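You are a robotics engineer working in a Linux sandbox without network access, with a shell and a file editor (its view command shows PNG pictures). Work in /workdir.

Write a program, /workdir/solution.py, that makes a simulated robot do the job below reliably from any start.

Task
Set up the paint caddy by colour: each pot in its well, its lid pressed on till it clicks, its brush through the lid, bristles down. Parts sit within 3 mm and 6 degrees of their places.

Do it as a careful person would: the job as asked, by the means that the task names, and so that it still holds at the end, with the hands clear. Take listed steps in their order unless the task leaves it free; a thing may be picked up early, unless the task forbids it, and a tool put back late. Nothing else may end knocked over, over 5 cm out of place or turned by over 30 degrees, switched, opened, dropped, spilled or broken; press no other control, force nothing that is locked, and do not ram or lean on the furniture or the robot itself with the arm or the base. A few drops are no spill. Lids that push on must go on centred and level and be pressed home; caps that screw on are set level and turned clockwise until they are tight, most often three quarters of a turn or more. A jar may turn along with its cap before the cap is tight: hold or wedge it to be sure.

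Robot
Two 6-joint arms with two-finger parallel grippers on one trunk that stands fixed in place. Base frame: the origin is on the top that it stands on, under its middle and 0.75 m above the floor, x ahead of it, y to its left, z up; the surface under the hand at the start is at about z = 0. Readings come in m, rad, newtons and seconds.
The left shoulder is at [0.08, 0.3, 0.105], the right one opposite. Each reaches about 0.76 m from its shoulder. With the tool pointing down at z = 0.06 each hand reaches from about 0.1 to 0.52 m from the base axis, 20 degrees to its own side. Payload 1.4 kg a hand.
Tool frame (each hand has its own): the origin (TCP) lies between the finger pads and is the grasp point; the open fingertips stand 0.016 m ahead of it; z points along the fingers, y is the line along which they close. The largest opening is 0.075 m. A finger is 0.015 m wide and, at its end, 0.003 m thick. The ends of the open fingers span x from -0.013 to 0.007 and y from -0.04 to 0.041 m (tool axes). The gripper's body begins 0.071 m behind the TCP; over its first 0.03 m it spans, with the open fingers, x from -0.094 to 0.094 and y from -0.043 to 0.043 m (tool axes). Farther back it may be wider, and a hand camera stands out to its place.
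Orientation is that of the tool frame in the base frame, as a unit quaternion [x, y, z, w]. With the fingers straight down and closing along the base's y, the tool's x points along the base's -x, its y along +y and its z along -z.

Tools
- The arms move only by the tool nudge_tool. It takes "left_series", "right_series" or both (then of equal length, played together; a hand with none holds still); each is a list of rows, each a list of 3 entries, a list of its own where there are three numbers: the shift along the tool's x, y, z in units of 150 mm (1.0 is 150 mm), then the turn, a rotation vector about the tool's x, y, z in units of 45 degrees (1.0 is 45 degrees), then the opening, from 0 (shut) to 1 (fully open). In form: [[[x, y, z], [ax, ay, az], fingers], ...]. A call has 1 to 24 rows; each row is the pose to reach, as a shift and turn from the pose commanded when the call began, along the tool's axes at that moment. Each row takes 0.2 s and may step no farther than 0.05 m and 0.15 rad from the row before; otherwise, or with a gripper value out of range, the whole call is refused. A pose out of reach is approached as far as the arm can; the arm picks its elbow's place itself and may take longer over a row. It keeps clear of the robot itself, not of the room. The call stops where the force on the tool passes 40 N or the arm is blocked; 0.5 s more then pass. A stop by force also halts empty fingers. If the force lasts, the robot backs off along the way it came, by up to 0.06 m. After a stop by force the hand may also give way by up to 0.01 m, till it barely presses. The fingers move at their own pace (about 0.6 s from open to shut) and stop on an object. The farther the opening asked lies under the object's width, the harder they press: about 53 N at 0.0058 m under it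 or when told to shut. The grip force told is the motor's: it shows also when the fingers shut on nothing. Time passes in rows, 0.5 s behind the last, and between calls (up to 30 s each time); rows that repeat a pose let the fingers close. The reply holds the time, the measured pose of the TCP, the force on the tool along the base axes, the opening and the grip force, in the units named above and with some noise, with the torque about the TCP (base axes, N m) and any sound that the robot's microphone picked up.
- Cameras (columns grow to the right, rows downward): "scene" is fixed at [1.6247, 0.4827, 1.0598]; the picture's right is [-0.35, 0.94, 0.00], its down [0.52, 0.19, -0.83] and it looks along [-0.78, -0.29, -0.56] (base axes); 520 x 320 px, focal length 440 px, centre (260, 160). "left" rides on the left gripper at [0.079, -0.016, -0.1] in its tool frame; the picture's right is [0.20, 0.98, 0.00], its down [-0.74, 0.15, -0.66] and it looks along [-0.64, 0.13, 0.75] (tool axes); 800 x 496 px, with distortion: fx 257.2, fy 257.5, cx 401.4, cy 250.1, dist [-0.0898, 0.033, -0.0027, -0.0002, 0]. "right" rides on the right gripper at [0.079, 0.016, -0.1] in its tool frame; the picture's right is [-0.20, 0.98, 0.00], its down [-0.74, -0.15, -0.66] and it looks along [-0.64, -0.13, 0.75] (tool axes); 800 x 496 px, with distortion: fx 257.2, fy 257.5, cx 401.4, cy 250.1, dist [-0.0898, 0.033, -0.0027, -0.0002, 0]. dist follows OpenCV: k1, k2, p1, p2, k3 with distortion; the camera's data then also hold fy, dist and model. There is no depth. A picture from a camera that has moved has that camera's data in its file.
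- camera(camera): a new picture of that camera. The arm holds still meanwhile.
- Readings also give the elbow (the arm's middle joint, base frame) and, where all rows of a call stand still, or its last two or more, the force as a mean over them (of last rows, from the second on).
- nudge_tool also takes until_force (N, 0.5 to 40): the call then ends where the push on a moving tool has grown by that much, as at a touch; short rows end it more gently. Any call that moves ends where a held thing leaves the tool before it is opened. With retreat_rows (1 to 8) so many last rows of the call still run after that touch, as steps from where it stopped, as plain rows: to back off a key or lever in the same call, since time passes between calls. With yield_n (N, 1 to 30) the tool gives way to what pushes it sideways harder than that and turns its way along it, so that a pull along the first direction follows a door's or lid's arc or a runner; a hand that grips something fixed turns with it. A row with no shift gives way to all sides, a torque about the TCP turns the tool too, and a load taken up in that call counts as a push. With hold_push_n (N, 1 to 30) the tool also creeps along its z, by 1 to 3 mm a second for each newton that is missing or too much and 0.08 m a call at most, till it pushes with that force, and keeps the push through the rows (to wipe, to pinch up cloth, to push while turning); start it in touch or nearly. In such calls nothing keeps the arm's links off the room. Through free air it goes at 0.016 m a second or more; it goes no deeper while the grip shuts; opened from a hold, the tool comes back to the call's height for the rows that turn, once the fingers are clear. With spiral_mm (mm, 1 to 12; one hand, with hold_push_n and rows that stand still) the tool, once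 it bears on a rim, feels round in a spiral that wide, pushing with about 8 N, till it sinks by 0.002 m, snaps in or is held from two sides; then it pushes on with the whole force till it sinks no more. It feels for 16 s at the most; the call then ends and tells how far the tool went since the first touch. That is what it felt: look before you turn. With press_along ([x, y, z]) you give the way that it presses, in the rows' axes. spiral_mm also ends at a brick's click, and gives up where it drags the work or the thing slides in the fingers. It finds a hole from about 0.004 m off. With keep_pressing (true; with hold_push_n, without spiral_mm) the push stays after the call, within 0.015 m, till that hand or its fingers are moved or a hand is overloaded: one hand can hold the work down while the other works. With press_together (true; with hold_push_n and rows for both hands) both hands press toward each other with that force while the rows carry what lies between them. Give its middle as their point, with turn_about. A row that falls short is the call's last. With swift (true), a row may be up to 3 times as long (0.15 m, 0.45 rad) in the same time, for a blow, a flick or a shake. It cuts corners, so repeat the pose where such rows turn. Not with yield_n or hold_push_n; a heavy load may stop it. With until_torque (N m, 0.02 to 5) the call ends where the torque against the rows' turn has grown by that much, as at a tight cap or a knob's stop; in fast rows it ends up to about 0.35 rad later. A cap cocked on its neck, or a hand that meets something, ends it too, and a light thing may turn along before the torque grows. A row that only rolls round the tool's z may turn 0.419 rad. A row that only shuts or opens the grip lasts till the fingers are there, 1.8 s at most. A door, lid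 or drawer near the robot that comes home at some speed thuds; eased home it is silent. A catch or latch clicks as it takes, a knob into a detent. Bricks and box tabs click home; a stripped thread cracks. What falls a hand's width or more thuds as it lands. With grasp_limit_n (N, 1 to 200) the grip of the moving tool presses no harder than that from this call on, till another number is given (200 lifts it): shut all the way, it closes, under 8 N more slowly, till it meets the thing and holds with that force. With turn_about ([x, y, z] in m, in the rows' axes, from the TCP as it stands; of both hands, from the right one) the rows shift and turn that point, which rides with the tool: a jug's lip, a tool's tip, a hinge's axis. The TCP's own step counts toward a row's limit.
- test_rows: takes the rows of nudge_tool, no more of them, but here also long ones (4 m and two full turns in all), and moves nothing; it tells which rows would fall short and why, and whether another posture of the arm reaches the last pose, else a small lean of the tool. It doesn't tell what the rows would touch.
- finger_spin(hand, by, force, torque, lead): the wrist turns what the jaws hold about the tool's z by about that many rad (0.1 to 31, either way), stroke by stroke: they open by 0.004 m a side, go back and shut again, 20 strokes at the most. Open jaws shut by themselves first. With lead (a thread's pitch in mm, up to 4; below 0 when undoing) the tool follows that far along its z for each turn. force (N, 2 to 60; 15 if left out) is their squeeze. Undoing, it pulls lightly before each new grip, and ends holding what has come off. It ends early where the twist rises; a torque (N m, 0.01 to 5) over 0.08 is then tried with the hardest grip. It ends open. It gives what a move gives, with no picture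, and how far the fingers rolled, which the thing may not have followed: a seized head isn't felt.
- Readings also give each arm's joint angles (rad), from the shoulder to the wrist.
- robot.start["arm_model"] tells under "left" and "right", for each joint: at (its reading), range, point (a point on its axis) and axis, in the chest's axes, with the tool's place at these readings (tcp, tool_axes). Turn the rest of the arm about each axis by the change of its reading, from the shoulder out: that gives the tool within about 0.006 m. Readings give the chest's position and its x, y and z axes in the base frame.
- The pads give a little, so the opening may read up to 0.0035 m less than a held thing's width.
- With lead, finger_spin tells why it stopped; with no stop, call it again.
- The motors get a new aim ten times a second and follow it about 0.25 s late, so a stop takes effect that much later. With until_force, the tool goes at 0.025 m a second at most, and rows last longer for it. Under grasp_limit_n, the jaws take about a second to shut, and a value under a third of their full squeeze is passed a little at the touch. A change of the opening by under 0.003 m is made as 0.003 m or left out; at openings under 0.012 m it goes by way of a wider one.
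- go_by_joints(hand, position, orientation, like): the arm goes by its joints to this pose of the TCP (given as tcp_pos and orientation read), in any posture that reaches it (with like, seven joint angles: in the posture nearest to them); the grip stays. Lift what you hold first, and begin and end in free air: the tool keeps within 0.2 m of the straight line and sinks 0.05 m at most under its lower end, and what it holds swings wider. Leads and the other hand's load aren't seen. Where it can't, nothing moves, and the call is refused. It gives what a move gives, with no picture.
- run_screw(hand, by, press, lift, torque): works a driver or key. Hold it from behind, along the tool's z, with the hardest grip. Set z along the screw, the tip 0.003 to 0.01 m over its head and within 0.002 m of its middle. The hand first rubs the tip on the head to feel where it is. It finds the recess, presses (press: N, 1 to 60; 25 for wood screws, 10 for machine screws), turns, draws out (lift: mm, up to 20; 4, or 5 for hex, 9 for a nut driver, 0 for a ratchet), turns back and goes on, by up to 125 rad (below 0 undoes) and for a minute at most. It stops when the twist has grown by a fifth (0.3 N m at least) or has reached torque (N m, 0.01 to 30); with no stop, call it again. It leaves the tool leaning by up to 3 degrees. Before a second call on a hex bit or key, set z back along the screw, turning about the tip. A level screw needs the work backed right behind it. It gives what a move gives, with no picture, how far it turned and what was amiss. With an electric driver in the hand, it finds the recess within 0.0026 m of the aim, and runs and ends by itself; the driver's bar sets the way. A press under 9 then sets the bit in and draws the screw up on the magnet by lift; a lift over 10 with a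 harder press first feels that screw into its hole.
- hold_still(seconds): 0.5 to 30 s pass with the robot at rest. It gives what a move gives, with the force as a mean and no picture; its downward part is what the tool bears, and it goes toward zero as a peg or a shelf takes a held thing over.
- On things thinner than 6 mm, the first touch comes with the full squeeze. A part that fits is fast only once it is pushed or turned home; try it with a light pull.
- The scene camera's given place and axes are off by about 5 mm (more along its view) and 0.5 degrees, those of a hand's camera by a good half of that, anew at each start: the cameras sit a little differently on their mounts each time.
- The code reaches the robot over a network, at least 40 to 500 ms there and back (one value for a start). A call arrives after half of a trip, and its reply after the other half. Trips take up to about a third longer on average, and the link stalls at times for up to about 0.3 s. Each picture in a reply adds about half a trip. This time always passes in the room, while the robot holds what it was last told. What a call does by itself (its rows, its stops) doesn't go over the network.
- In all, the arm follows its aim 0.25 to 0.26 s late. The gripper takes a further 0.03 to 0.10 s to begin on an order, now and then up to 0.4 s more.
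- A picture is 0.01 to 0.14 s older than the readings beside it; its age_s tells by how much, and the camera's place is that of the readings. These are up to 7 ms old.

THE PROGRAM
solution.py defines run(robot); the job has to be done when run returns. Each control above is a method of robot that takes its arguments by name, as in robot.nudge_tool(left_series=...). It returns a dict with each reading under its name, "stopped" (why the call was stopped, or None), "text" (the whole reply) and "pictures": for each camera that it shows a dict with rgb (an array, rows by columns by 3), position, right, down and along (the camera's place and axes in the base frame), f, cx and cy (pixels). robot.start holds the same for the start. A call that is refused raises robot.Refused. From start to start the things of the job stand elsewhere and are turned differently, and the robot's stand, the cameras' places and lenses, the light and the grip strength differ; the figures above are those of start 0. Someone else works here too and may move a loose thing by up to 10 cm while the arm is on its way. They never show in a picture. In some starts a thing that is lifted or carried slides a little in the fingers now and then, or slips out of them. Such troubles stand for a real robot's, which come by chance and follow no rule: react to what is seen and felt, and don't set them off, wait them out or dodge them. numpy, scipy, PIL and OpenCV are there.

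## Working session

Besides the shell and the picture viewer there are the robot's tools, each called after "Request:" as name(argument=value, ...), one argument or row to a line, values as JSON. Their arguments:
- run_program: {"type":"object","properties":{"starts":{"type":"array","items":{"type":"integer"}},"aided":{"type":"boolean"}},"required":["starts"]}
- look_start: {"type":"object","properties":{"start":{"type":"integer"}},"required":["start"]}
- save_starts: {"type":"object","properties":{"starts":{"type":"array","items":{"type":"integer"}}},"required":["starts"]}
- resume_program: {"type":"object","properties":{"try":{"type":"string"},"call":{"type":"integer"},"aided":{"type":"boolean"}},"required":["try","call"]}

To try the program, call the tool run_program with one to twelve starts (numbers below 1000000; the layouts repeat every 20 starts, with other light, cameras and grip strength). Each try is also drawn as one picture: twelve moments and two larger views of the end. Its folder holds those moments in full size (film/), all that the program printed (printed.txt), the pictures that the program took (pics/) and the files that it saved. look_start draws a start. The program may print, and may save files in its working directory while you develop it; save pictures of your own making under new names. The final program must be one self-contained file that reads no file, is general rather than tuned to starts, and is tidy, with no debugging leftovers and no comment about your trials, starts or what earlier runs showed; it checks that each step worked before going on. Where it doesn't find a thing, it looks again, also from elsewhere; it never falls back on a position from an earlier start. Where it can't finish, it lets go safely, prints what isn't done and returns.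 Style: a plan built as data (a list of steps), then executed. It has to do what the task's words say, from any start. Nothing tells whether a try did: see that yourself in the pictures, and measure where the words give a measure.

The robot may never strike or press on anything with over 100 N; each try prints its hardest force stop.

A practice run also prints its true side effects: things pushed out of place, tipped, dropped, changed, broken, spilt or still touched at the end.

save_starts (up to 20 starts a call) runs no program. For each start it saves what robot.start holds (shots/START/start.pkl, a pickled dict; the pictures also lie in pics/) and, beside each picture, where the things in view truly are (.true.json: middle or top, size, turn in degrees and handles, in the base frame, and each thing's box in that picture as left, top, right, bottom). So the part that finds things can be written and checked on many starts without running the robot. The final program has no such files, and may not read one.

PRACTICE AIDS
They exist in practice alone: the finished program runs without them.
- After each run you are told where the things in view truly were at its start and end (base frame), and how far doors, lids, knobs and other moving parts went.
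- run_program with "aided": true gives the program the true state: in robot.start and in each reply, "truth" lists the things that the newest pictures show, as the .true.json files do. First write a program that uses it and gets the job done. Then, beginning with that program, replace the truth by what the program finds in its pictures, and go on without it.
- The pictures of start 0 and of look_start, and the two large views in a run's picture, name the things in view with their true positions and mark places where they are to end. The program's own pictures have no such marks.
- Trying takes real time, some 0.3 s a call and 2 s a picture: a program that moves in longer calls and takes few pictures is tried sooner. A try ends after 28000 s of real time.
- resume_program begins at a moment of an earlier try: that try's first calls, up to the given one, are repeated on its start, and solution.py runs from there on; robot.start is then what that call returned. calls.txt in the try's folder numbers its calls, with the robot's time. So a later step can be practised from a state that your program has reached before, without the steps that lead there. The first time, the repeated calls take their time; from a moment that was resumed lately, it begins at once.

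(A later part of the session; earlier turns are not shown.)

```bash
cd /workdir; ls; wc -l src/*.py; cat src/a_base.py
```

```text
__pycache__
dev
m_scene0.png
m_scene1.png
mont.py
pics
runs
shots
solution.py
src
start0
v.png
v2.png
z7.png
  294 src/a_base.py
  193 src/b_vision.py
  282 src/c2_table.py
  303 src/c_arm.py
  458 src/d_job.py
 1530 total
"""Set up a paint caddy by colour: each pot in its well, its lid pressed on, its brush through the lid.

The hand cameras guide everything. The caddy's six rings serve as a target that calibrates the
arms, the parts are measured by fitting their outlines, and each part is measured again in the
fingers before it goes in. Lengths are in metres, poses are 4 x 4 matrices in the base frame.
"""
import itertools
from contextlib import suppress

import cv2
import numpy as np
from scipy.linalg import block_diag
from scipy.optimize import least_squares
from scipy.sparse.csgraph import dijkstra
from scipy.spatial.transform import Rotation

KINDS = ("pot", "lid", "brush")
COLOURS = ("red", "orange", "yellow", "green", "blue", "purple")
PLAIN, BLIND = 6, 7  # pixel labels besides the colours

# The kit. Profiles are (radius, height) from the foot up.
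MAT = 0.009
CADDY_TOP = 0.037
CADDY_HALF = (0.088, 0.133, 0.0185)
WELL_PITCH = 0.088
WELLS = WELL_PITCH * np.array([(i - 0.5, j - 1, 0) for i in range(2) for j in range(3)])
SLEEVE_TOP = 0.069
PROFILES = {
    "ring": [(0.0358, 0.0)],
    "pot": [(0.0236, 0.0), (0.0246, 0.001), (0.0246, 0.0548), (0.0234, 0.056)],
    "lid": [(0.0284, 0.0), (0.0284, 0.0153), (0.0274, 0.0163)],
    "brush": [(0.0049, 0.0422), (0.0055, 0.11), (0.0051, 0.141), (0.0034, 0.1493)],  # its coloured handle
    "stub": [(0.0051, 0.0565), (0.0055, 0.11), (0.0051, 0.141), (0.0034, 0.1493)],  # what shows of it in a sleeve
    "sleeve": [(0.0105, 0.0), (0.0105, SLEEVE_TOP - MAT)],
}
PROFILES["shaft"] = PROFILES["brush"]  # without the top face, which may shine white
SEAT = {"pot": 0.017, "lid": 0.0605, "brush": 0.021}  # height of a part's foot when it is home
WAIST = 0.047  # where the lid's hole is on a brush that is home
PLAY = 0.001  # of a brush in that hole
TIPPED = 0.0035  # a brush whose top is farther from the middle of the hole doesn't stand on its foot
MOUTH = {"pot": CADDY_TOP, "lid": 0.073, "brush": 0.077}  # height of what it goes into
HOVER = {"pot": 0.105, "lid": 0.118, "brush": 0.118}  # height of its foot on the way there
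GRIP_HEIGHT = {"pot": 0.037, "lid": 0.0115, "brush": 0.122}
GRIP_OPENING = {"pot": 0.070, "lid": 0.075, "brush": 0.034}
BEST_TILT = {"pot": 15, "lid": 15, "brush": 28}
STRIDE = {"pot": 0.006, "lid": 0.004, "brush": 0.008}  # of the steps by which it is lowered into its place
PAUSE = {"pot": 0.0, "lid": 0.002, "brush": 0.022}  # so far above its place it is pressed, or aimed once more
JAMMED = {"pot": 0.009, "lid": 0.0065, "brush": 0.012}  # stopped so far above its place, it rests on an edge
ASIDE = np.array([(0, 0, 0), (0, 0, 0), (18, 0, 0), (-9, 16, 0), (-9, -16, 0), (-22, 0, 0), (11, 19, 0),
                  (11, -19, 0)]) / 10000  # where to try then
PRESS = (15, 20, 25, 29, 32, 35)  # newtons on a lid, till it clicks
LIFT = 0.075
TOUCH = 4.5  # newtons that tell a touch from the friction of the joints
SIGHT = 0.45  # how far a hand camera sees well
NEAR = 0.13  # parts so near the work are checked in each picture
WORK_AREA = ((0.06, 0.62), (-0.66, 0.66))

# The hand, in the tool frame.
FULL_OPENING = 0.075
PINCH = np.array([0.0, 0.0, 0.010])
FINGER_EDGES = np.array([[(7, 1.6, 15.5), (7, 6.2, -10.3)], [(7, 6.2, -10.3), (7, 22.4, -47)],
                         [(-4.5, 0, 16), (-31.8, 0, -18)]]) / 1000
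FINGER_HULLS = [np.array(hull) / 1000 for hull in (
    [(7, 0, 16), (7, 2, 16), (-5, 0, 17), (7, 6.5, -10), (7, 0, -10), (-27, 0, -11)],
    [(7, 0, -10), (7, 6.5, -10), (-27, 0, -11), (7, 24, -51), (7, 24, -68), (7, 0, -68), (-50, 0, -45)])]
FINGER_BALLS = np.array([
    (2, 2, 12, 4.5), (-2, 2, 5, 7), (-6, 2, -5, 10), (1, 4, -15, 6), (-16, 3, -16, 10), (-2, 7, -27, 9),
    (-24, 6, -28, 11), (-3, 11, -40, 11), (-22, 10, -40, 12), (-42, 8, -44, 11), (-4, 12, -55, 12),
    (-25, 12, -57, 13), (-48, 12, -57, 13), (-70, 12, -60, 12), (-85, 12, -63, 9)]) / 1000
BODY_BALLS = np.array([(x, y, -85, 20) for x in (-75, -45, -12) for y in (-30, 0, 30)]
                      + [(-45, 0, z, 34) for z in (-115, -150, -185)]) / 1000

# Spreads of a turn and a shift.
LOOSE = np.repeat([0.1, 0.05], 3)
SLACK = np.repeat([0.004, 0.001], 3)
FREE = np.repeat([0.15, 0.01], 3)
STANDING = np.array([0.002, 0.002, 0.002, 0.01, 0.01, 0.0015])
SLEEVED = np.array([0.002, 0.002, 0.002, 0.01, 0.01, 0.0002])
SEATED = {"pot": np.array([0.002, 0.002, 0.002, 0.001, 0.001, 0.0005]),
          "lid": np.array([0.002, 0.002, 0.002, 0.002, 0.002, 0.0003]),
          "brush": np.array([0.06, 0.06, 0.002, 0.001, 0.001, 0.0005])}
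LEANS = np.array(list(itertools.product(np.linspace(-0.36, 0.36, 19), np.linspace(-0.36, 0.36, 19), [0])))
PINCHED = np.array([0.01, 0.1, 0.01, 0.003, 0.001, 0.003])
STEADY = np.array([0.01, 0.005, 0.01, 0.0012, 0.001, 0.0025])  # a held brush that hasn't met anything
SWELL = 0.3  # pixels by which an outline may seem too wide or too narrow

UP = np.array([0.0, 0.0, 1.0])


class Trouble(Exception):
    """A step did not go as meant."""


# ---------------------------------------------------------------- geometry

def unit(v):
    return v / np.maximum(np.linalg.norm(v, axis=-1, keepdims=True), 1e-12)


def capped(v, length):
    return unit(v) * min(np.linalg.norm(v), length)


def dot(a, b):
    return (a * b).sum(-1)


def turn(vector):
    vector = np.asarray(vector, float)
    return Rotation.from_rotvec(vector.reshape(-1, 3)).as_matrix().reshape(vector.shape + (3,))


def pose(position=(0, 0, 0), rotation=np.eye(3)):
    position = np.asarray(position, float)
    result = np.zeros(np.broadcast_shapes(position.shape[:-1], rotation.shape[:-2]) + (4, 4))
    result[..., :3, :3], result[..., :3, 3], result[..., 3, 3] = rotation, position, 1
    return result


def inverse(frame):
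    back = np.swapaxes(frame[..., :3, :3], -1, -2)
    return pose(-dot(back, frame[..., None, :3, 3]), back)


def carry(frame, points):
    """Points (n, 3) given in a frame, or in many frames, in the base frame."""
    return points @ np.swapaxes(frame[..., :3, :3], -1, -2) + frame[..., None, :3, 3]


def moved(frame, step):
    """The frame turned by step[:3] about its origin and shifted by step[3:]."""
    return pose(frame[..., :3, 3] + step[..., 3:], turn(step[..., :3]) @ frame[..., :3, :3])


def step_to(goal, frame):
    """The step for which moved(frame, step) is the goal."""
    spin = goal[..., :3, :3] @ np.swapaxes(frame[..., :3, :3], -1, -2)
    vector = Rotation.from_matrix(spin.reshape(-1, 3, 3)).as_rotvec().reshape(spin.shape[:-1])
    return np.concatenate([vector, goal[..., :3, 3] - frame[..., :3, 3]], -1)


def raised(frame, height):
    return pose(np.multiply.outer(height, UP)) @ frame


def standing(foot, axis=UP):
    """The pose of a round thing from its foot and axis."""
    axis = np.asarray(axis, float)
    about = unit(np.cross(UP, axis) + [1e-9, 0, 0])
    return pose(foot, turn(about * np.arccos(np.clip(axis[..., 2:], -1, 1))))


def pointing(yaw, tilt):
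    """The tool pointing down, its fingers tilted away from its camera toward the heading yaw."""
    return turn(np.multiply.outer(yaw, UP)) @ turn(np.multiply.outer(tilt, [0, -1, 0])) @ np.diag([-1.0, 1, -1])


def backed(tool, distance):
    """The tool drawn back as straight up as it can go without moving across its fingers."""
    across = tool[..., :3, 1]
    return pose(unit(UP - across * across[..., 2:]) * np.asarray(distance)[..., None]) @ tool


def grip_on(kind, yaw, tilt):
    """The tool's pose in the frame of a part that it grips."""
    return pose(UP * GRIP_HEIGHT[kind], pointing(yaw, tilt)) @ pose(-PINCH)


def spots(cell, height):
    """A grid over the work area."""
    return np.stack(np.meshgrid(*(np.arange(*span, cell) for span in WORK_AREA), [height], indexing="ij"), -1)[:, :, 0]


def distance(a, b):
    return np.linalg.norm(a - b, axis=-1)


def lean(frame):
    return np.degrees(np.arccos(np.clip(frame[..., 2, 2], -1, 1)))


def size(kind):
    """Radius and height."""
    return np.max(PROFILES[kind], axis=0)


POLE = (pose((0, 0, 0.5)), (0.05, 0.05, 0.5), True)  # the robot's trunk
FOOT_HALF = (0.042, 0.106, 0.067)  # the room that the robot keeps free round the foot of an arm


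class Thing:
    """A round thing; its frame lies in the middle of its foot, with z along its axis."""

    def __init__(self, kind, colour=None, frame=None):
        self.kind, self.colour, self.frame = kind, colour, frame
        self.radius, self.height = size(kind)
        self.sure = False  # whether a picture has shown it at its frame
        self.clicked, self.last_seen, self.placings = False, None, 0
        self.sought_from = []  # the postures from which it has been looked for since it was last seen

    def __str__(self):
        return f"{self.colour} {self.kind}"

    @property
    def middle(self):
        return self.frame[:3, 3] + self.frame[:3, 2] * self.height / 2

    def forget(self):
        self.frame, self.sure = None, False

    def solid(self):
        return pose(self.middle, self.frame[:3, :3]), (self.radius, self.radius, max(self.height / 2, 0.001)), True

    def balls(self):
        """Balls (x, y, z, radius) that fill its outside, in its own frame."""
        small = min(self.radius, 0.006)
        angles = np.linspace(0, 2 * np.pi, 12 if self.radius > small else 1, endpoint=False)
        heights = np.linspace(small, self.height - small, int(self.height / 0.014) + 1)
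        ring = self.radius - small
        return np.array([(ring * np.cos(a), ring * np.sin(a), z, small) for a in angles for z in heights])


class Solids:
    """Cylinders and boxes, each given as (frame, half sizes, whether it is round).

    Those that are alike have the colour of what is looked for, so that they hide it even from behind.
    """

    def __init__(self, solids, alike=()):
        self.alike = np.array([False] * len(solids) + [True] * len(alike))[:, None]
        solids = [*solids, *alike]
        self.into = inverse(np.array([s[0] for s in solids]))
        self.half = np.array([s[1] for s in solids], float)[:, None]
        self.round = np.array([s[2] for s in solids])[:, None]

    def distance(self, points):
        local = carry(self.into, points.reshape(-1, 3))
        over = np.abs(local) - self.half
        x = np.where(self.round, np.hypot(local[..., 0], local[..., 1]) - self.half[..., 0], over[..., 0])
        y, z = np.where(self.round, -1.0, over[..., 1]), over[..., 2]
        outside = np.sqrt(np.maximum(x, 0) ** 2 + np.maximum(y, 0) ** 2 + np.maximum(z, 0) ** 2)
        inside = np.minimum(np.maximum(np.maximum(x, y), z), 0)
        return (outside + inside).min(0).reshape(points.shape[:-1])

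    def hide(self, eye, points):
        """Which of the points a solid hides from the eye."""
        start = carry(self.into, eye[None])
        ray = carry(self.into, points) - start + 1e-12
        half = self.half + [0.002, 0.002, 0.0]
        ends = np.stack([(-half - start) / ray, (half - start) / ray])
        enter, leave = ends.min(0).max(-1), ends.max(0).min(-1)
        a, b = dot(ray[..., :2], ray[..., :2]), dot(ray[..., :2], start[..., :2])
        square = b * b - a * (dot(start[..., :2], start[..., :2]) - half[..., 0] ** 2)
        root = np.sqrt(np.maximum(square, 0))
        enter = np.where(self.round, np.maximum(enter, (-b - root) / a), enter)
        leave = np.where(self.round, np.minimum(leave, (-b + root) / a), leave)
        return ((enter < leave) & (leave > 0) & ((leave < 0.99) | self.alike)).any(0)


def outline(kind, frames, eye, count):
    """The outline of a round thing at each of the frames as seen from the eye.

    Gives points, their outward directions across the view, and which of them are on the outline.
    """
    profile = np.array(PROFILES[kind])
    along = np.diff(profile, axis=0)
    faces = np.vstack([(0, -1), unit(np.c_[along[:, 1], -along[:, 0]]), (0, kind != "shaft")])
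    seen_from = carry(inverse(frames), eye[None])
    angles = np.linspace(0, 2 * np.pi, count, endpoint=False)
    radial = np.c_[np.cos(angles), np.sin(angles), np.zeros(count)]
    points, normals, valid = [], [], []
    for i, (radius, height) in enumerate(profile):
        circle = radial * radius + UP * height
        sight = seen_from - circle
        below, above = (dot(sight, radial * face[0] + UP * face[1]) > 0 for face in faces[i:i + 2])
        normal = unit(np.cross(np.cross(UP, radial), sight))
        inner = profile[:, 1].mean() * UP - circle
        points.append(np.broadcast_to(circle, sight.shape))
        normals.append(-normal * np.sign(dot(normal, inner))[..., None])
        valid.append(below != above)
    for start, run, face in zip(profile, along, faces[1:]):
        share = (np.arange(int(run[1] * count * 4)) + 0.5) / max(int(run[1] * count * 4), 1)
        cosine = (start[0] - face[1] * (seen_from[..., 2] - start[1]) / face[0]) / np.hypot(
            seen_from[..., 0], seen_from[..., 1])
        for side in (-1, 1):
            angle = np.arctan2(seen_from[..., 1], seen_from[..., 0]) + side * np.arccos(np.clip(cosine, -1, 1))
            out = np.stack([np.cos(angle), np.sin(angle), 0 * angle], -1)
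            line = out * (start[0] + share * run[0])[:, None] + UP * (start[1] + share * run[1])[:, None]
            points.append(line)
            normals.append(np.broadcast_to(out * face[0] + UP * face[1], line.shape))
            valid.append(np.broadcast_to(np.abs(cosine) < 1, line.shape[:-1]))
    points, normals, valid = (np.concatenate(part, 1) for part in (points, normals, valid))
    return carry(frames, points), normals @ np.swapaxes(frames[:, :3, :3], 1, 2), valid
```

```bash
cd /workdir; cat src/d_job.py
```

```text
# ---------------------------------------------------------------- the job

class Job:
    YAWS = np.radians(np.arange(-180, 180, 7.5))
    TILTS = np.radians(np.arange(5, 46, 5))

    def __init__(self, robot):
        self.robot, self.table = robot, Table()
        self.arms = [Arm(robot, name) for name in ("left", "right")]
        self.surveyed, self.mat, self.working, self.lookouts = False, None, None, {}
        for arm in self.arms:
            joints = arm.postures(range(-60, 101, 16), np.arange(0.14, 0.5, 0.05), [0.21], (-40, 0, 40), (-6, 14, 29))
            self.lookouts[arm] = joints[arm.clearance(joints, FULL_OPENING, Solids([POLE]), 0.17) > 0.015]

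    # Getting about and looking.

    def go(self, arm, joints):
        floor = MAT + size("pot" if self.surveyed else "brush")[1]
        arm.offset = np.eye(4)
        route = arm.route(joints, self.table.solids(arm.held), floor - 0.005)
        dbg("go", arm.name, len(route), mm(arm.true(route)[:, :3, 3]).round().tolist())
        arm.follow(route)

    def park(self, arm):
        self.go(arm, arm.postures([-25], [0.27], [0.21], [0], [22])[0])

    def travel(self, arm, joints):
        """Go there, with the other arm out of the way."""
        if self.working not in (None, arm):
            self.park(self.working)
        self.working = arm
        self.go(arm, joints)

    def travel_to(self, arm, tool):
        arm.offset = np.eye(4)
        joints, reachable = arm.solve(tool, margin=0.03)
        if not reachable:
            raise Trouble(f"the {arm.name} arm can't reach")
        self.travel(arm, joints)

    def look(self, arm):
        """Take a picture, and correct the arm's idea of its pose by it."""
        view = arm.picture()
        view.cover_fingers(arm.mount, arm.opening + 0.002 * bool(arm.held))
        if arm.held:
            arm.held.frame = arm.here @ arm.in_hand
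        self.table.anchor(arm, view)
        dbg(later(view))
        return view

    def lookout(self, arms, points, used=(), weights=1.0):
        """The arm and the posture that show the most of the points, unlike the postures used so far."""
        choices = []
        for arm in arms:
            joints = self.lookouts[arm]
            near = distance(arm.true(joints)[:, None, :3, 3], points)
            worth = (arm.sees(joints, points) * (1 - near) * weights).sum(1)
            for old in used:
                worth *= np.minimum(distance(joints, old) / 1.2, 1)
            choices.append((worth.max(), arm, joints[worth.argmax()]))
        return max(choices, key=lambda choice: choice[0])[1:]

    def sweep(self, arms, around, spread, count, used):
        """So many arms and unused postures that show the table, first around a place and then ever farther."""
        points = spots(0.03, MAT).reshape(-1, 3)
        weights = np.exp(-distance(points[:, :2], around[:2]) / spread) * (self.table.solids().distance(points) > 0)
        for _ in range(count):
            arm, joints = self.lookout(arms, points, used, weights)
            weights[arm.sees(joints, points)] *= 0.1
            used.append(joints)
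            yield arm, joints

    def survey(self):
        """Look the table over, calibrate both arms on the caddy, and find the parts."""
        table, shots = self.table, []

        def shoot(arm, joints):
            self.travel(arm, joints)
            view = arm.picture()
            shots.append((arm, arm.joints, view))
            return shots[-1]

        def sight(arm, joints, view, trusting):
            view.eye = arm.true(joints) @ arm.mount
            view.cover_fingers(arm.mount, FULL_OPENING)
            guess = table.caddy if trusting else table.spot_caddy(view)
            if guess is not None and table.sight(arm, joints, view, guess):
                table.caddy = guess if table.caddy is None else table.caddy
                table.calibrate([a for a in self.arms if a.sightings])

        for arm in self.arms:
            arm.take_up()
            heading = np.arctan2(-arm.here[1, 0], -arm.here[0, 0])
            arm.glide(pose((*arm.here[:2, 3], 0.21), pointing(heading, np.radians(26))))
        for arm in self.arms:
            ahead = arm.points[0] + (0.22, -0.08 * arm.side, 0)
            tour = [joints for _, joints in self.sweep([arm], ahead, 0.15, 4, [])]
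            own = [shoot(arm, joints) for joints in sorted(tour, key=lambda joints: joints[0] * arm.side)]
            arm.mount = finger_mount([shot[2] for shot in own], arm.mount, FULL_OPENING)
            dbg("mount", mm(arm.mount[:3, 3]))
            for shot in own:
                sight(*shot, trusting=False)
        for arm in self.arms[::-1]:
            used = [shot[1] for shot in shots if shot[0] is arm]
            for count in range(7):
                if count >= 2 and len(arm.sightings) >= 3:
                    break
                wells = carry(pose((0.35, 0, CADDY_TOP)) if table.caddy is None else table.caddy, WELLS)
                used.append(self.lookout([arm], wells, used)[1])
                sight(*shoot(arm, used[-1]), trusting=bool(arm.sightings))
        if not all(arm.sightings for arm in self.arms):
            raise Trouble("the caddy wasn't found")
        for arm, joints, view in shots:
            if not any(joints is sighting[0] for sighting in arm.sightings):
                sight(arm, joints, view, trusting=True)
        for arm, joints, view in shots:
            view.eye = arm.true(joints) @ arm.mount
        dbg("caddy", desc(table.caddy), table.layout, [mm(a.errors) for a in self.arms])
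        for thing in table.parts.values():
            frame = table.search([shot[2] for shot in shots], thing, table.caddy[:3, 3], np.inf)
            if frame is not None:
                table.record(thing, frame)
        dbg([keep(shot[2]) for shot in shots])
        for thing in table.parts.values():
            self.find(thing)
        self.surveyed = True
        feet = [t.frame[:2, 3] for t in table.parts.values() if t.frame is not None and lean(t.frame) < 6]
        corners = carry(table.caddy, np.array([(x, y, 0) for x in (-1, 1) for y in (-1, 1)]) * CADDY_HALF)
        self.mat = cv2.convexHull(np.float32(feet + list(corners[:, :2])))

    def find(self, thing):
        """Look for a part whose place isn't known, from ever new places; gives whether it is known now."""
        kin = [t.last_seen for t in self.table.parts.values() if t.kind == thing.kind and t.last_seen is not None]
        around = np.mean(kin or [self.table.caddy[:3, 3]], axis=0) if thing.last_seen is None else thing.last_seen
        spread = (0.2 if thing.last_seen is None else 0.06) * (1 + len(thing.sought_from) / 8)
        for arm, joints in self.sweep(self.arms, around, spread, 8, thing.sought_from):
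            if thing.sure:
                break
            dbg("find", thing)
            self.travel(arm, joints)
            self.table.track(self.look(arm), around)
        return thing.sure

    # Choosing how.

    def rate(self, arm, thing, frames, grips, lift):
        """The costs of gripping the part at these frames in these ways."""
        force = PRESS[3] * (thing.kind == "lid" and frames[..., 2, 3].max() > CADDY_TOP)
        return arm.rate(frames @ grips, lift, GRIP_OPENING[thing.kind], self.table.solids(thing), force)

    def rate_grips(self, arm, thing, frame, lift):
        """The least cost for each tilt of gripping the part at this frame, and the yaw that gives it."""
        costs = self.rate(arm, thing, frame, grip_on(thing.kind, self.YAWS[None], self.TILTS[:, None]), lift)
        return costs.min(1) + ((np.degrees(self.TILTS) - BEST_TILT[thing.kind]) / 18) ** 2, self.YAWS[costs.argmin(1)]

    def choose(self, thing):
        """The arm and grip for the part's next move, and where to; by way of the mat if no arm can do it all."""
        seat = self.table.seat(thing)
        picks = {arm: self.rate_grips(arm, thing, thing.frame, LIFT) for arm in self.arms}
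        puts = {arm: self.rate_grips(arm, thing, pose(seat), hover(thing, seat))[0] for arm in self.arms}
        choices = []

        def offer(arm, foot, costs, extra):
            total = picks[arm][0] + costs + extra
            k = total.argmin()
            choices.append((total[k], arm, grip_on(thing.kind, picks[arm][1][k], self.TILTS[k]), foot, k))

        for arm in self.arms:
            offer(arm, seat, puts[arm], 1.5 * (arm is not self.working))
        if min(choice[0] for choice in choices) > 22 and thing.kind != "brush":
            for first, second in itertools.product(self.arms, repeat=2):
                if np.isfinite(picks[first][0].min() + puts[second].min()):
                    for foot in self.free_spots(thing, first, second):
                        there = {arm: self.rate_grips(arm, thing, pose(foot), LIFT)[0] for arm in {first, second}}
                        offer(first, foot, there[first], (there[second] + puts[second]).min())
        cost, arm, grip, foot, k = min(choices, key=lambda choice: choice[0])
        dbg("choose", thing, desc(thing.frame), arm.name, "cost %.1f" % cost, "tilt", np.degrees(self.TILTS[k]).round(), "yaw", np.degrees(picks[arm][1][k]).round(), "relay" if foot is not seat else "", mm(foot))
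        return (arm, grip, foot) if np.isfinite(cost) else None

    def free_spots(self, thing, *arms):
        """A few free places on the mat, the nearest to the arms first."""
        feet = spots(0.015, MAT).reshape(-1, 3)
        feet = feet[[cv2.pointPolygonTest(self.mat, (x, y), True) > 0 for x, y, _ in feet.tolist()]]
        feet = feet[self.table.solids().distance(feet + 0.01 * UP) > thing.radius + 0.016]
        reach = np.max([np.abs(distance(feet, arm.points[0]) - 0.33) for arm in arms], axis=0)
        chosen = []
        for foot in feet[reach.argsort()]:
            if len(chosen) < 10 and all(distance(foot, other) > 0.035 for other in chosen):
                chosen.append(foot)
        return chosen

    # Handling.

    def lower(self, arm, goal, point, entry, tolerance, stride):
        """Lower the tool onto a goal pose, keeping a point of the hand on its plumb line.

        From entry above the goal on, it may meet something; gives how far above the goal it ends.
        """
        def off():
            return carry(arm.here, point[None])[0] - carry(goal, point[None])[0]

        def sink(height):
            arm.creep(raised(arm.here, height - off()[2]), point, -off()[:2])
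            dbg("   sink %.1f" % mm(height), mm(off()), mm(step_to(arm.here, goal)[:3]), arm.force)

        free = arm.force[2]
        for _ in range(8):
            gap, askew = off()[2] - entry, np.linalg.norm(step_to(goal, arm.here)[:3])
            if arm.force[2] > free + 2 * TOUCH or askew > 0.07:
                return off()[2]
            if gap < 0.002 or (gap < 0.008 and np.linalg.norm(off()[:2]) < tolerance):
                break
            if gap > 0.012 and askew > 0.008:
                arm.creep(raised(goal, entry + gap - 0.006))
                dbg("   turn", mm(off()), mm(step_to(arm.here, goal)[:3]), arm.force)
            else:
                sink(entry + max(0.55 * gap, 0.0015))
        free = arm.force[2]
        for _ in range(int(entry / stride) + 6):
            if off()[2] < 0.0012 or arm.force[2] > free + TOUCH:
                break
            sink(max(off()[2] - stride, 0))
        for _ in range(3):
            if np.linalg.norm(off()[:2]) > tolerance and off()[2] < 0.003:
                sink(off()[2])
        return off()[2]

    def pick(self, arm, thing, grip):
        """Grip a part and lift it, unless it is seen to be home after all."""
        entry = thing.height - GRIP_HEIGHT[thing.kind] + 0.009
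        planned, arm.grip = thing.frame @ grip, GRIP_OPENING[thing.kind]
        self.travel_to(arm, raised(planned, entry + 0.028))
        if thing not in self.table.track(self.look(arm), thing.middle):
            thing.sure = False
            raise Trouble("it isn't seen where it was")
        if self.table.home(thing):
            return
        tool = thing.frame @ grip
        change = step_to(tool, planned)
        dbg("pick", thing, desc(thing.frame), "change", mm(change), "hand off", mm(step_to(arm.here, tool)))
        room = arm.clearance(arm.solve(tool[None])[0], arm.grip, self.table.solids(thing), 0.0)[0]
        if np.linalg.norm(change[3:]) > 0.015 or np.linalg.norm(change[:3]) > 0.15 or room < 0.002:
            raise Trouble("things have moved")
        if self.lower(arm, tool, PINCH, entry, 0.002, 0.012) > 0.004:
            raise Trouble("the fingers met something")
        in_hand = inverse(arm.here) @ thing.frame
        axis = unit(in_hand[:3, 2] * (1, 0, 1))
        held_at = carry(in_hand, UP[None] * GRIP_HEIGHT[thing.kind])[0] * (1, 0, 1)
        arm.in_hand = standing(held_at - axis * GRIP_HEIGHT[thing.kind], axis)
        arm.held, arm.jolted, thing.sure = thing, False, False
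        arm.set_grip(0.0)
        self.check_grip(arm)
        if thing.kind == "brush" and self.table.on_caddy(thing.middle):
            self.draw_out(arm)
        else:
            arm.glide(raised(arm.here, LIFT))
        self.check_grip(arm)

    def draw_out(self, arm):
        """Draw the held brush out of its lid, along its own axis."""
        start, point = arm.here @ arm.in_hand, arm.in_hand[:3, 3]
        for _ in range(14):
            drawn = carry(arm.here, point[None])[0] - start[:3, 3]
            if drawn[2] < LIFT - 0.005:
                astray = drawn - start[:3, 2] * drawn[2] / start[2, 2]
                arm.creep(pose(STRIDE["brush"] * start[:3, 2]) @ arm.here, point, -astray[:2])
                dbg("   draw", mm(drawn), mm(astray), arm.force)

    def check_grip(self, arm):
        if not arm.holding():
            raise Trouble("it isn't in the fingers")

    def line_up(self, arm, foot):
        """Bring the held part upright above a place and measure it there; gives the pose to put it down in."""
        thing, table = arm.held, self.table
        lift = hover(thing, foot)
        for _ in range(3):
            frames = pose(foot, turn(np.outer(self.YAWS, UP)))
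            costs = self.rate(arm, thing, frames, inverse(arm.in_hand), lift)
            if np.isinf(costs.min()):
                raise Trouble("it can't be put there as it is held")
            frame, before = frames[costs.argmin()], arm.in_hand
            self.travel_to(arm, raised(frame, lift) @ inverse(before))
            self.check_grip(arm)
            view = self.look(arm)
            measured = table.measure_load(arm, view)
            if thing.kind == "lid" and foot[2] > MAT and not table.verify(view, table.beneath(thing)[0]):
                raise Trouble("its pot isn't in the well")
            change = step_to(arm.in_hand, before)
            if measured and np.linalg.norm(change[:3]) < 0.1 and np.linalg.norm(change[3:]) < 0.012:
                break
        dbg("hover", thing, desc(pose(-foot) @ arm.here @ arm.in_hand), truth(thing, self.table))
        return frame

    def insert(self, arm, foot):
        """Lower the held part into a place, trying again beside it where it meets an edge."""
        thing, clicks, on_caddy = arm.held, arm.clicks, foot[2] > MAT
        entry, pause, stride = mouth(thing, foot) - foot[2], PAUSE[thing.kind], STRIDE[thing.kind]
        for aside in ASIDE if on_caddy or thing.kind == "brush" else ASIDE[:2]:
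            frame = self.line_up(arm, foot + aside)
            tool = frame @ inverse(arm.in_hand)
            arm.glide(raised(tool, entry + 0.024))
            self.look(arm)
            dbg("near", thing, desc(pose(-foot) @ arm.here @ arm.in_hand), truth(thing, self.table))
            left = pause + self.lower(arm, raised(tool, pause), arm.in_hand[:3, 3], entry - pause, 0.0006, stride)
            if thing.kind == "brush" and left < pause + 0.004:
                if on_caddy:
                    self.table.thread_load(arm, self.look(arm))
                dbg("pause", thing, desc(pose(-foot) @ arm.here @ arm.in_hand), truth(thing, self.table))
                tool = pose(-aside * on_caddy) @ frame @ inverse(arm.in_hand)
                left = self.lower(arm, tool, arm.in_hand[:3, 3], 0.0, 0.0006, stride)
            dbg("left %.1f" % mm(left), thing, "BLOCKED" * int(left >= JAMMED[thing.kind]))
            self.check_grip(arm)
            if left < JAMMED[thing.kind] and (thing.kind != "lid" or not on_caddy or self.press_on(arm, clicks)):
                return
            self.lift_out(arm)
        raise Trouble("it doesn't go in")

    def lift_out(self, arm):
        """Raise the held part straight up, clear of whatever it was to go into."""
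        arm.jolted = True
        arm.glide(raised(arm.here, max(HOVER[arm.held.kind] - (arm.here @ arm.in_hand)[2, 3], 0.002)))

    def press_on(self, arm, clicks):
        """Press the held lid ever harder, till the arm has heard more than so many clicks; gives whether it has."""
        top = carry(arm.in_hand, UP[None] * arm.held.height)[0]
        with suppress(Trouble):
            for force in PRESS:
                if arm.clicks > clicks:
                    break
                arm.press(top, force)
                dbg("press", force, desc(pose(-self.table.seat(arm.held)) @ arm.here @ arm.in_hand), arm.force, arm.clicks)
            arm.press(top, 2)
        arm.held.clicked = arm.clicks > clicks
        return arm.held.clicked

    def let_go(self, arm):
        thing, arm.held = arm.held, None
        self.table.record(thing, arm.here @ arm.in_hand, sure=False)
        arm.set_grip(GRIP_OPENING[thing.kind])
        arm.glide(raised(arm.here, thing.height - GRIP_HEIGHT[thing.kind] + 0.04))

    def put(self, arm, foot):
        """Put the held part into a place, and see that it is there."""
        thing = arm.held
        self.insert(arm, foot)
        thing.placings += 1
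        self.let_go(arm)
        self.table.recheck(self.look(arm), thing, thing.frame)
        dbg("placed", thing, thing.sure, "home", self.table.home(thing), truth(thing, self.table))

    def set_down(self, arm):
        """Put a part that can't go home on the mat, or else let it go where it meets something."""
        thing = arm.held
        sleeve = self.table.sleeves.get(thing.colour) if thing.kind == "brush" else None
        for foot in [sleeve.frame[:3, 3]] if sleeve else self.free_spots(thing, arm)[:4]:
            with suppress(Trouble, self.robot.Refused):
                if arm.held and arm.holding():
                    self.lift_out(arm)
                    self.put(arm, foot)
        if arm.held and arm.holding():
            drop = (arm.here @ arm.in_hand)[2, 3] - MAT
            with suppress(Trouble, self.robot.Refused):
                self.lower(arm, raised(arm.here, -drop), arm.in_hand[:3, 3], drop, 0.002, 0.008)
            self.let_go(arm)

    def recover(self, arm):
        """After trouble, get the hand empty, open and clear."""
        arm.shunned = np.vstack([arm.shunned, arm.joints])
        with suppress(Trouble, self.robot.Refused):
            if arm.held and arm.holding():
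                self.set_down(arm)
        with suppress(Trouble, self.robot.Refused):
            if arm.held:
                thing, arm.held = arm.held, None
                self.table.record(thing, arm.here @ arm.in_hand, sure=False)
                thing.forget()
                arm.set_grip(GRIP_OPENING[thing.kind])
            arm.glide(raised(arm.here, np.clip(0.2 - arm.here[2, 3], 0.01, 0.05)))

    # The steps.

    def set_up(self, thing):
        """Bring a part home."""
        for _ in range(6):
            if self.table.home(thing) or not all(map(self.table.home, self.table.beneath(thing))):
                return
            try:
                if not self.find(thing):
                    return
                if not (self.table.home(thing) or thing.clicked):
                    move = self.choose(thing)
                    if move is None:
                        return
                    arm, grip, foot = move
                    self.pick(arm, thing, grip)
                    if arm.held:
                        self.put(arm, foot)
                    dbg(checkpoint(self))
            except (Trouble, self.robot.Refused) as trouble:
                print(f"{thing}: {trouble}")
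                dbg("TROUBLE", checkpoint(self))
                self.recover(self.working)

    def inspect(self):
        """Look the caddy over, to see that all is still in its place."""
        arm, joints = self.lookout([self.working], carry(self.table.caddy, WELLS))
        self.travel(arm, joints)
        view = self.look(arm)
        for colour in COLOURS:
            pot, lid, brush = (self.table.parts[kind, colour] for kind in KINDS)
            self.table.verify(view, brush if lid.clicked else pot)

    def plan(self):
        """All pots, then the lids, then the brushes; of each kind the far row first."""
        def order(thing):
            x, y, _ = self.table.seat(thing) - self.table.caddy[:3, 3]
            return KINDS.index(thing.kind), x < 0, y

        parts = sorted(self.table.parts.values(), key=order)
        if ONLY: parts = [p for p in parts if p.colour in ONLY]  # dbg
        return [(self.set_up, thing) for thing in parts] + [(self.inspect,)]

    def undone(self):
        if ONLY: return [str(t) for t in self.table.parts.values() if t.colour in ONLY and not self.table.home(t)]  # dbg
        return [str(thing) for thing in self.table.parts.values() if not self.table.home(thing)]


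def mouth(thing, foot):
    """The height from which on a part may meet something on its way down to a place."""
    if foot[2] > MAT:
        return MOUTH[thing.kind]
    return SLEEVE_TOP if thing.kind == "brush" else MAT + 0.008


def hover(thing, foot):
    """How far above its place a part is brought before it is lowered."""
    return HOVER[thing.kind] - foot[2]


ONLY = None  # dbg


def run(robot):
    job = Job(robot)
    try:
        job.survey()
        plan = job.plan()
        for _ in range(3):
            if job.undone():
                for action, *arguments in plan:
                    action(*arguments)
    except (Trouble, robot.Refused) as trouble:
        print(f"Stopped: {trouble}.")
    with suppress(Trouble, robot.Refused):
        job.park(job.working)
    print(f"Not done: {', '.join(job.undone())}." if job.undone() else "The caddy is set up.")
```

```bash
cd /workdir; cat src/c2_table.py
```

```text
# ---------------------------------------------------------------- the table

class Table:
    """What is known of the caddy and the parts, and how pictures add to it."""

    def __init__(self):
        self.caddy, self.layout, self.sleeves = None, None, {}
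        self.parts = {(kind, colour): Thing(kind, colour) for kind in KINDS for colour in COLOURS}

    def rings(self, caddy, layout=None):
        return [Thing("ring", colour, caddy @ pose(well)) for colour, well in zip(layout or self.layout, WELLS)]

    def landmarks(self):
        return self.rings(self.caddy) + [t for t in self.parts.values() if t.kind == "lid" and self.home(t)]

    def seat(self, thing):
        """Where the foot of a part belongs: in the middle of its well, a lid half way from there to its pot."""
        middle, pot = carry(self.caddy, WELLS)[self.layout.index(thing.colour)], self.parts["pot", thing.colour]
        if thing.kind == "lid" and self.home(pot):
            middle = (middle + pot.middle) / 2
        return np.r_[middle[:2], SEAT[thing.kind]]

    def home(self, thing):
        if not thing.sure or (thing.kind == "lid" and not thing.clicked):
            return False
        lenience = np.interp(thing.placings, (2, 5), (0.75, 1.0)) if thing.kind == "brush" else 1.5
        off = distance(thing.middle, self.seat(thing) + UP * thing.height / 2)
        return off < 0.003 * lenience and lean(thing.frame) < 2.5 * lenience

    def beneath(self, thing):
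        """The parts that have to be home before this one."""
        return [self.parts[kind, thing.colour] for kind in KINDS[:KINDS.index(thing.kind)]]

    def solids(self, thing=None, sleeves=True):
        """All that may be in the way of handling or seeing a part."""
        if self.caddy is None:
            return Solids([POLE])
        others = [t for t in self.parts.values() if t.frame is not None and t is not thing]
        alike = [t for t in others + self.rings(self.caddy) if thing and t.colour == thing.colour]
        others = [t for t in others if t not in alike] + list(self.sleeves.values()) * sleeves
        fixed = [POLE, (raised(self.caddy, -CADDY_HALF[2]), CADDY_HALF, False)]
        return Solids(fixed + [t.solid() for t in others], [t.solid() for t in alike])

    def spot_caddy(self, view):
        """The caddy's pose as the picture has it, found from nothing but the rings' colours.

        Lids may lie beside it as if they were a row of wells, so each ring has to match.
        """
        for discs in view.ring_grids()[:8]:
            layout, centres = [COLOURS[d[0]] for d in discs], np.array([d[1] for d in discs])
            if self.layout not in (None, layout):
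                continue
            across = centres[3:].mean(0) - centres[:3].mean(0)
            frame = pose(centres.mean(0), turn(UP * np.arctan2(across[1], across[0])))

            def misses(step):
                wells = carry(moved(frame, step), WELLS)
                return np.r_[np.ravel(view.pixels(wells) - view.pixels(centres)), 3 * step / LOOSE]

            frame = moved(frame, least_squares(misses, np.zeros(6), x_scale=LOOSE).x)
            fit = view.align(self.rings(frame, layout), frame, LOOSE, Solids([POLE]))
            frame = fit.motion @ frame
            each = [view.align([ring], frame, SLACK, Solids([POLE]), (3,)) for ring in self.rings(frame, layout)]
            dbg("spot", layout, desc(frame), fit, each)
            if fit.good(0.85, 0.6) and lean(frame) < 10 and all(ring.good(0.3, 0.3) for ring in each):
                self.layout = layout
                return frame
        return None

    def sight(self, arm, joints, view, guess):
        """Note where the picture has the caddy, as evidence of the arm's errors."""
        marks = self.landmarks() if guess is self.caddy else self.rings(guess)
        fit = view.align(marks, guess, LOOSE / 5, self.solids() if guess is self.caddy else Solids([POLE]))
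        dbg("sight", arm.name, fit, "off", mm(step_to(fit.motion @ guess, guess)))
        if not fit.good(0.7, 0.0):
            return False
        noise = fit.doubt + np.diag(SLACK ** 2)
        arm.sightings.append((joints, view.eye, fit.motion @ guess, np.linalg.cholesky(np.linalg.inv(noise)).T))
        return True

    def calibrate(self, arms):
        """Fit the errors of the arms and the caddy's place to all sightings."""
        def caddy(values):
            return pose((*values[:2], CADDY_TOP), turn(UP * values[2]))

        def misses(values):
            return np.concatenate([arm.misses(errors, caddy(values))
                                   for arm, errors in zip(arms, np.split(values[3:], len(arms)))])

        start = np.r_[self.caddy[:2, 3], np.arctan2(self.caddy[1, 0], self.caddy[0, 0])]
        values = least_squares(misses, np.concatenate([start] + [arm.errors for arm in arms]), x_scale=0.01).x
        self.caddy = caddy(values)
        for arm, errors in zip(arms, np.split(values[3:], len(arms))):
            arm.errors = errors

    def anchor(self, arm, view):
        """Correct the arm's idea of its own pose by the rings and lids in view."""
        view.anchored = self.sight(arm, arm.joints, view, self.caddy)
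        if view.anchored:
            arm.errors = least_squares(arm.misses, arm.errors, args=(self.caddy,), x_scale=0.01, loss="soft_l1").x
            view.eye = arm.here @ arm.mount
            arm.offset = inverse(view.align(self.landmarks(), arm.here, SLACK, self.solids(), (3, 3)).motion)
            view.eye = arm.here @ arm.mount

    def showing(self, kind, frame):
        """The shape that a part shows where it is, and the height below which it can't be seen."""
        if kind == "lid" or lean(frame) > 30:
            return kind, -1.0
        if self.on_caddy(frame[:3, 3]):
            return kind, MOUTH[kind] + 0.004
        return "stub" if kind == "brush" else kind, -1.0

    def on_caddy(self, points, margin=0.0):
        local = (points - self.caddy[:3, 3]) @ self.caddy[:3, :3]
        return (np.abs(local[..., :2]) < np.add(CADDY_HALF[:2], margin)).all(-1)

    def match(self, view, thing, frame, spread, windows=(10, 5, 3, 3)):
        """The part's pose in the picture, from a guess at it, and the fit."""
        shape, above = self.showing(thing.kind, frame)
        pivot, solids = pose(frame[:3, 3] + frame[:3, 2] * min(thing.height / 2, WAIST)), self.solids(thing)
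        fit = max((view.align([Thing(kind, thing.colour, frame)], pivot, spread, solids, windows, above)
                   for kind in [shape] + ["shaft"] * (shape == "brush")), key=lambda fit: fit.matched)
        return fit.motion @ frame, fit

    def settle(self, view, thing, frame):
        """Like match, for a part that sits in its place."""
        return self.match(view, thing, frame, SEATED[thing.kind], (6, 4, 3, 3))

    def votes(self, view, thing, frames):
        shape, above = self.showing(thing.kind, frames[0])
        return view.votes(shape, thing.colour, frames, above)

    def hole(self, view, brush):
        """The middle of the hole in a brush's lid, measured anew, as the brush may have pushed the lid along."""
        lid = self.beneath(brush)[-1]
        found = lid.clicked and self.recheck(view, lid, lid.frame)
        return np.r_[(lid.middle if found else self.seat(brush))[:2], SEAT["brush"] + WAIST]

    def stand_in_lid(self, view, brush):
        """Like match, for a brush that stands upright in its lid or has tipped against the edge of the hole."""
        hole = self.hole(view, brush)
        leaning = pose(hole, turn(LEANS)) @ pose(-UP * WAIST)
        frames = [pose(hole - UP * WAIST), *leaning[self.votes(view, brush, leaning).argsort()[-3:]]]
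        frame, fit = max((self.settle(view, brush, frame) for frame in frames), key=lambda match: match[1].matched)
        top = carry(frame, UP[None] * brush.height)[0]
        aside = (top - hole) * (1, 1, 0)
        dbg("top", brush, mm(aside), "lid", mm(hole - self.seat(brush))[:2])
        waist = hole + capped(0.6 * aside, PLAY)
        axis = unit(top - waist) if np.linalg.norm(aside) > TIPPED else UP
        return standing(waist - axis * WAIST, axis), fit

    def locate(self, view, thing, guess):
        """Like match, but a part is taken to be in its place or upright on the mat unless it plainly isn't."""
        seat = self.seat(thing)
        if thing.kind == "brush" and lean(guess) < 30:
            if not self.on_caddy(guess[:3, 3]):
                return self.match(view, thing, pose((*guess[:2, 3], MAT)), SLEEVED, (16, 10, 5, 3, 3))
            return self.stand_in_lid(view, thing)
        if thing.clicked or distance(guess[:3, 3], seat) < 0.01:
            return self.settle(view, thing, pose(seat))
        frame, fit = self.match(view, thing, guess, FREE)
        foot = Thing(thing.kind, frame=frame if fit.good() else guess).middle * (1, 1, 0) + MAT * UP
        upright, check = self.match(view, thing, pose(foot), STANDING, (8, 4, 3))
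        if fit.good(0.8) and (fit.matched > 1.12 * check.matched or not check.good()):
            return frame, fit
        return upright, check

    def search(self, views, thing, around, reach):
        """The pose of a part that stands on the mat within reach of a place, or None."""
        feet = spots(0.004, MAT).reshape(-1, 3)
        feet = feet[(distance(feet[:, :2], around[:2]) < reach) & ~self.on_caddy(feet, thing.radius - 0.006)]
        probes = [(0, 0, 0.11)] if thing.kind == "brush" else [(x, 0, thing.height / 2) for x in (-0.012, 0.012)]
        own, others = COLOURS.index(thing.colour), self.solids(thing, sleeves=False)
        likely = np.array([distance(feet, view.eye[:3, 3]) < SIGHT for view in views])
        for view, hits in zip(views, likely):
            labels, glare = view.label_at(view.pixels(feet[hits, None] + probes))
            hits[hits] = (labels == own).any(1) & ((labels == own) | glare).all(1)
            hits[hits] = ~others.hide(view.eye[:3, 3], feet[hits] + np.mean(probes, axis=0))
        some = likely.any(0)
        some[some] = others.distance(feet[some] + UP * thing.height / 2) > thing.radius / 2
        if not some.any():
            return None
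        frames, likely = pose(feet[some]), likely[:, some]
        votes = np.zeros(likely.shape)
        for view, hits, row in zip(views, likely, votes):
            if hits.any():
                row[hits] = self.votes(view, thing, frames[hits])
        score = votes.sum(0)
        for _ in range(3):
            best = score.argmax()
            foot = frames[best, :3, 3]
            if score[best] < -0.2:
                break
            worth = [(likely[k, best] + votes[k, best]) / distance(view.eye[:3, 3], foot)
                     for k, view in enumerate(views)]
            frame, fit = self.locate(views[np.argmax(worth)], thing, frames[best])
            dbg("search", thing, mm(foot), votes[:, best], "->", desc(frame), fit)
            if fit.good(np.interp(score[best], (0.2, 0.4, 1.4, 1.5), (0.9, 0.75, 0.75, 0.6)), 0.6):
                return frame
            score[distance(frames[:, :3, 3], foot) < 0.02] = -np.inf
        return None

    def recheck(self, view, thing, guess):
        """Whether the picture shows the part about where it is guessed to be; one that is plainly gone is forgotten."""
        if self.on_caddy(guess[:3, 3]) and not view.anchored:
            return False
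        frame, fit = self.locate(view, thing, guess)
        if self.on_caddy(guess[:3, 3]): dbg("check", thing, desc(pose(-self.seat(thing)) @ frame), fit)  # dbg
        if fit.good(0.6, 0.4):
            self.record(thing, frame)
            return True
        if fit.coverage > 0.5 and fit.support < 0.4 and not thing.clicked:
            if thing.frame is not None: dbg("GONE", thing, fit)  # dbg
            thing.forget()
        return False

    def verify(self, view, thing):
        """Whether a part is still home, as far as the picture can tell."""
        if view.anchored and self.home(thing):
            fit = self.settle(view, thing, pose(self.seat(thing)))[1]
            dbg("verify", thing, fit)
            if fit.coverage > 0.5 and fit.support < 0.35:
                thing.forget()
        return self.home(thing)

    def track(self, view, around):
        """Check the loose parts near a place against the picture and seek the lost ones; gives those that it shows."""
        loose = [t for t in self.parts.values() if not self.home(t)]
        loose = [t for t in loose if t.kind != "brush" or not t.sure or distance(t.middle, around) < 0.02]
        seen = []
        for thing in loose:
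            guess = thing.frame
            if guess is None and thing.last_seen is not None and self.on_caddy(thing.last_seen):
                guess = pose(self.seat(thing))
            if guess is not None and distance(guess[:2, 3], around[:2]) < NEAR and self.recheck(view, thing, guess):
                seen.append(thing)
        for thing in loose:
            if thing not in seen and not thing.clicked:
                frame = self.search([view], thing, around, NEAR if thing.sure else np.inf)
                if frame is not None:
                    self.record(thing, frame)
                    seen.append(thing)
        return seen

    def record(self, thing, frame, sure=True):
        if thing.last_seen is not None and sure and distance(Thing(thing.kind, frame=frame).middle, thing.last_seen) > 0.008: dbg("MOVED", thing, mm(thing.last_seen), "->", desc(frame))  # dbg
        thing.frame = standing(frame[:3, 3], frame[:3, 2])
        thing.last_seen, thing.sure, thing.sought_from = thing.middle, sure, []
        if sure and thing.kind == "brush" and lean(frame) < 6 and not self.on_caddy(thing.middle):
            self.sleeves[thing.colour] = Thing("sleeve", frame=pose((*thing.middle[:2], MAT)))

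    def measure_load(self, arm, view):
        """Measure how the held part sits in the fingers; gives whether that worked."""
        def match(frame):
            fit = view.align([Thing(thing.kind, thing.colour, frame)], pose(pinch[:3, 3], frame[:3, :3]),
                             spread, self.solids(thing), windows)
            dbg("load", thing, fit, "swell %.2f" % getattr(view, "swell", 0), "slip", mm(step_to(inverse(pinch) @ fit.motion @ frame @ inverse(arm.in_hand) @ pose(PINCH), np.eye(4))))
            return fit.motion @ frame, fit

        thing, pinch = arm.held, arm.here @ pose(PINCH)
        spread = STEADY if thing.kind == "brush" and not arm.jolted else PINCHED
        windows = (20, 10, 5, 3, 3) if thing.kind == "brush" else (10, 5, 3, 3)
        frame, fit = match(arm.here @ arm.in_hand)
        if not fit.good(0.75, 0.25):
            slips = np.array([(0, a, 0, x, 0, z) for a in np.arange(-0.9, 0.91, 0.06)
                              for x in np.arange(-12, 13, 3) / 1000 for z in np.arange(-12, 25, 3) / 1000])
            frames = pinch @ moved(np.eye(4), slips) @ pose(-PINCH) @ arm.in_hand
            slid, check = match(frames[view.votes(thing.kind, thing.colour, frames).argmax()])
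            if check.good(0.6, 0.25) and check.matched > 1.3 * fit.matched:
                frame, fit = slid, check
        if not fit.good(0.5, 0.25):
            return False
        thing.frame, arm.in_hand = frame, inverse(arm.here) @ frame
        return True

    def thread_load(self, arm, view):
        """Correct how the held brush is taken to sit in the fingers, knowing that it passes through its lid."""
        frame, hole = arm.held.frame, self.hole(view, arm.held)
        miss = hole - frame[:3, 3] - frame[:3, 2] * (hole[2] - frame[2, 3]) / frame[2, 2]
        dbg("thread", arm.held, "miss", mm(miss), "lid", mm(hole - self.seat(arm.held))[:2])
        arm.in_hand = inverse(arm.here) @ pose(miss - capped(miss, PLAY / 2)) @ frame
```

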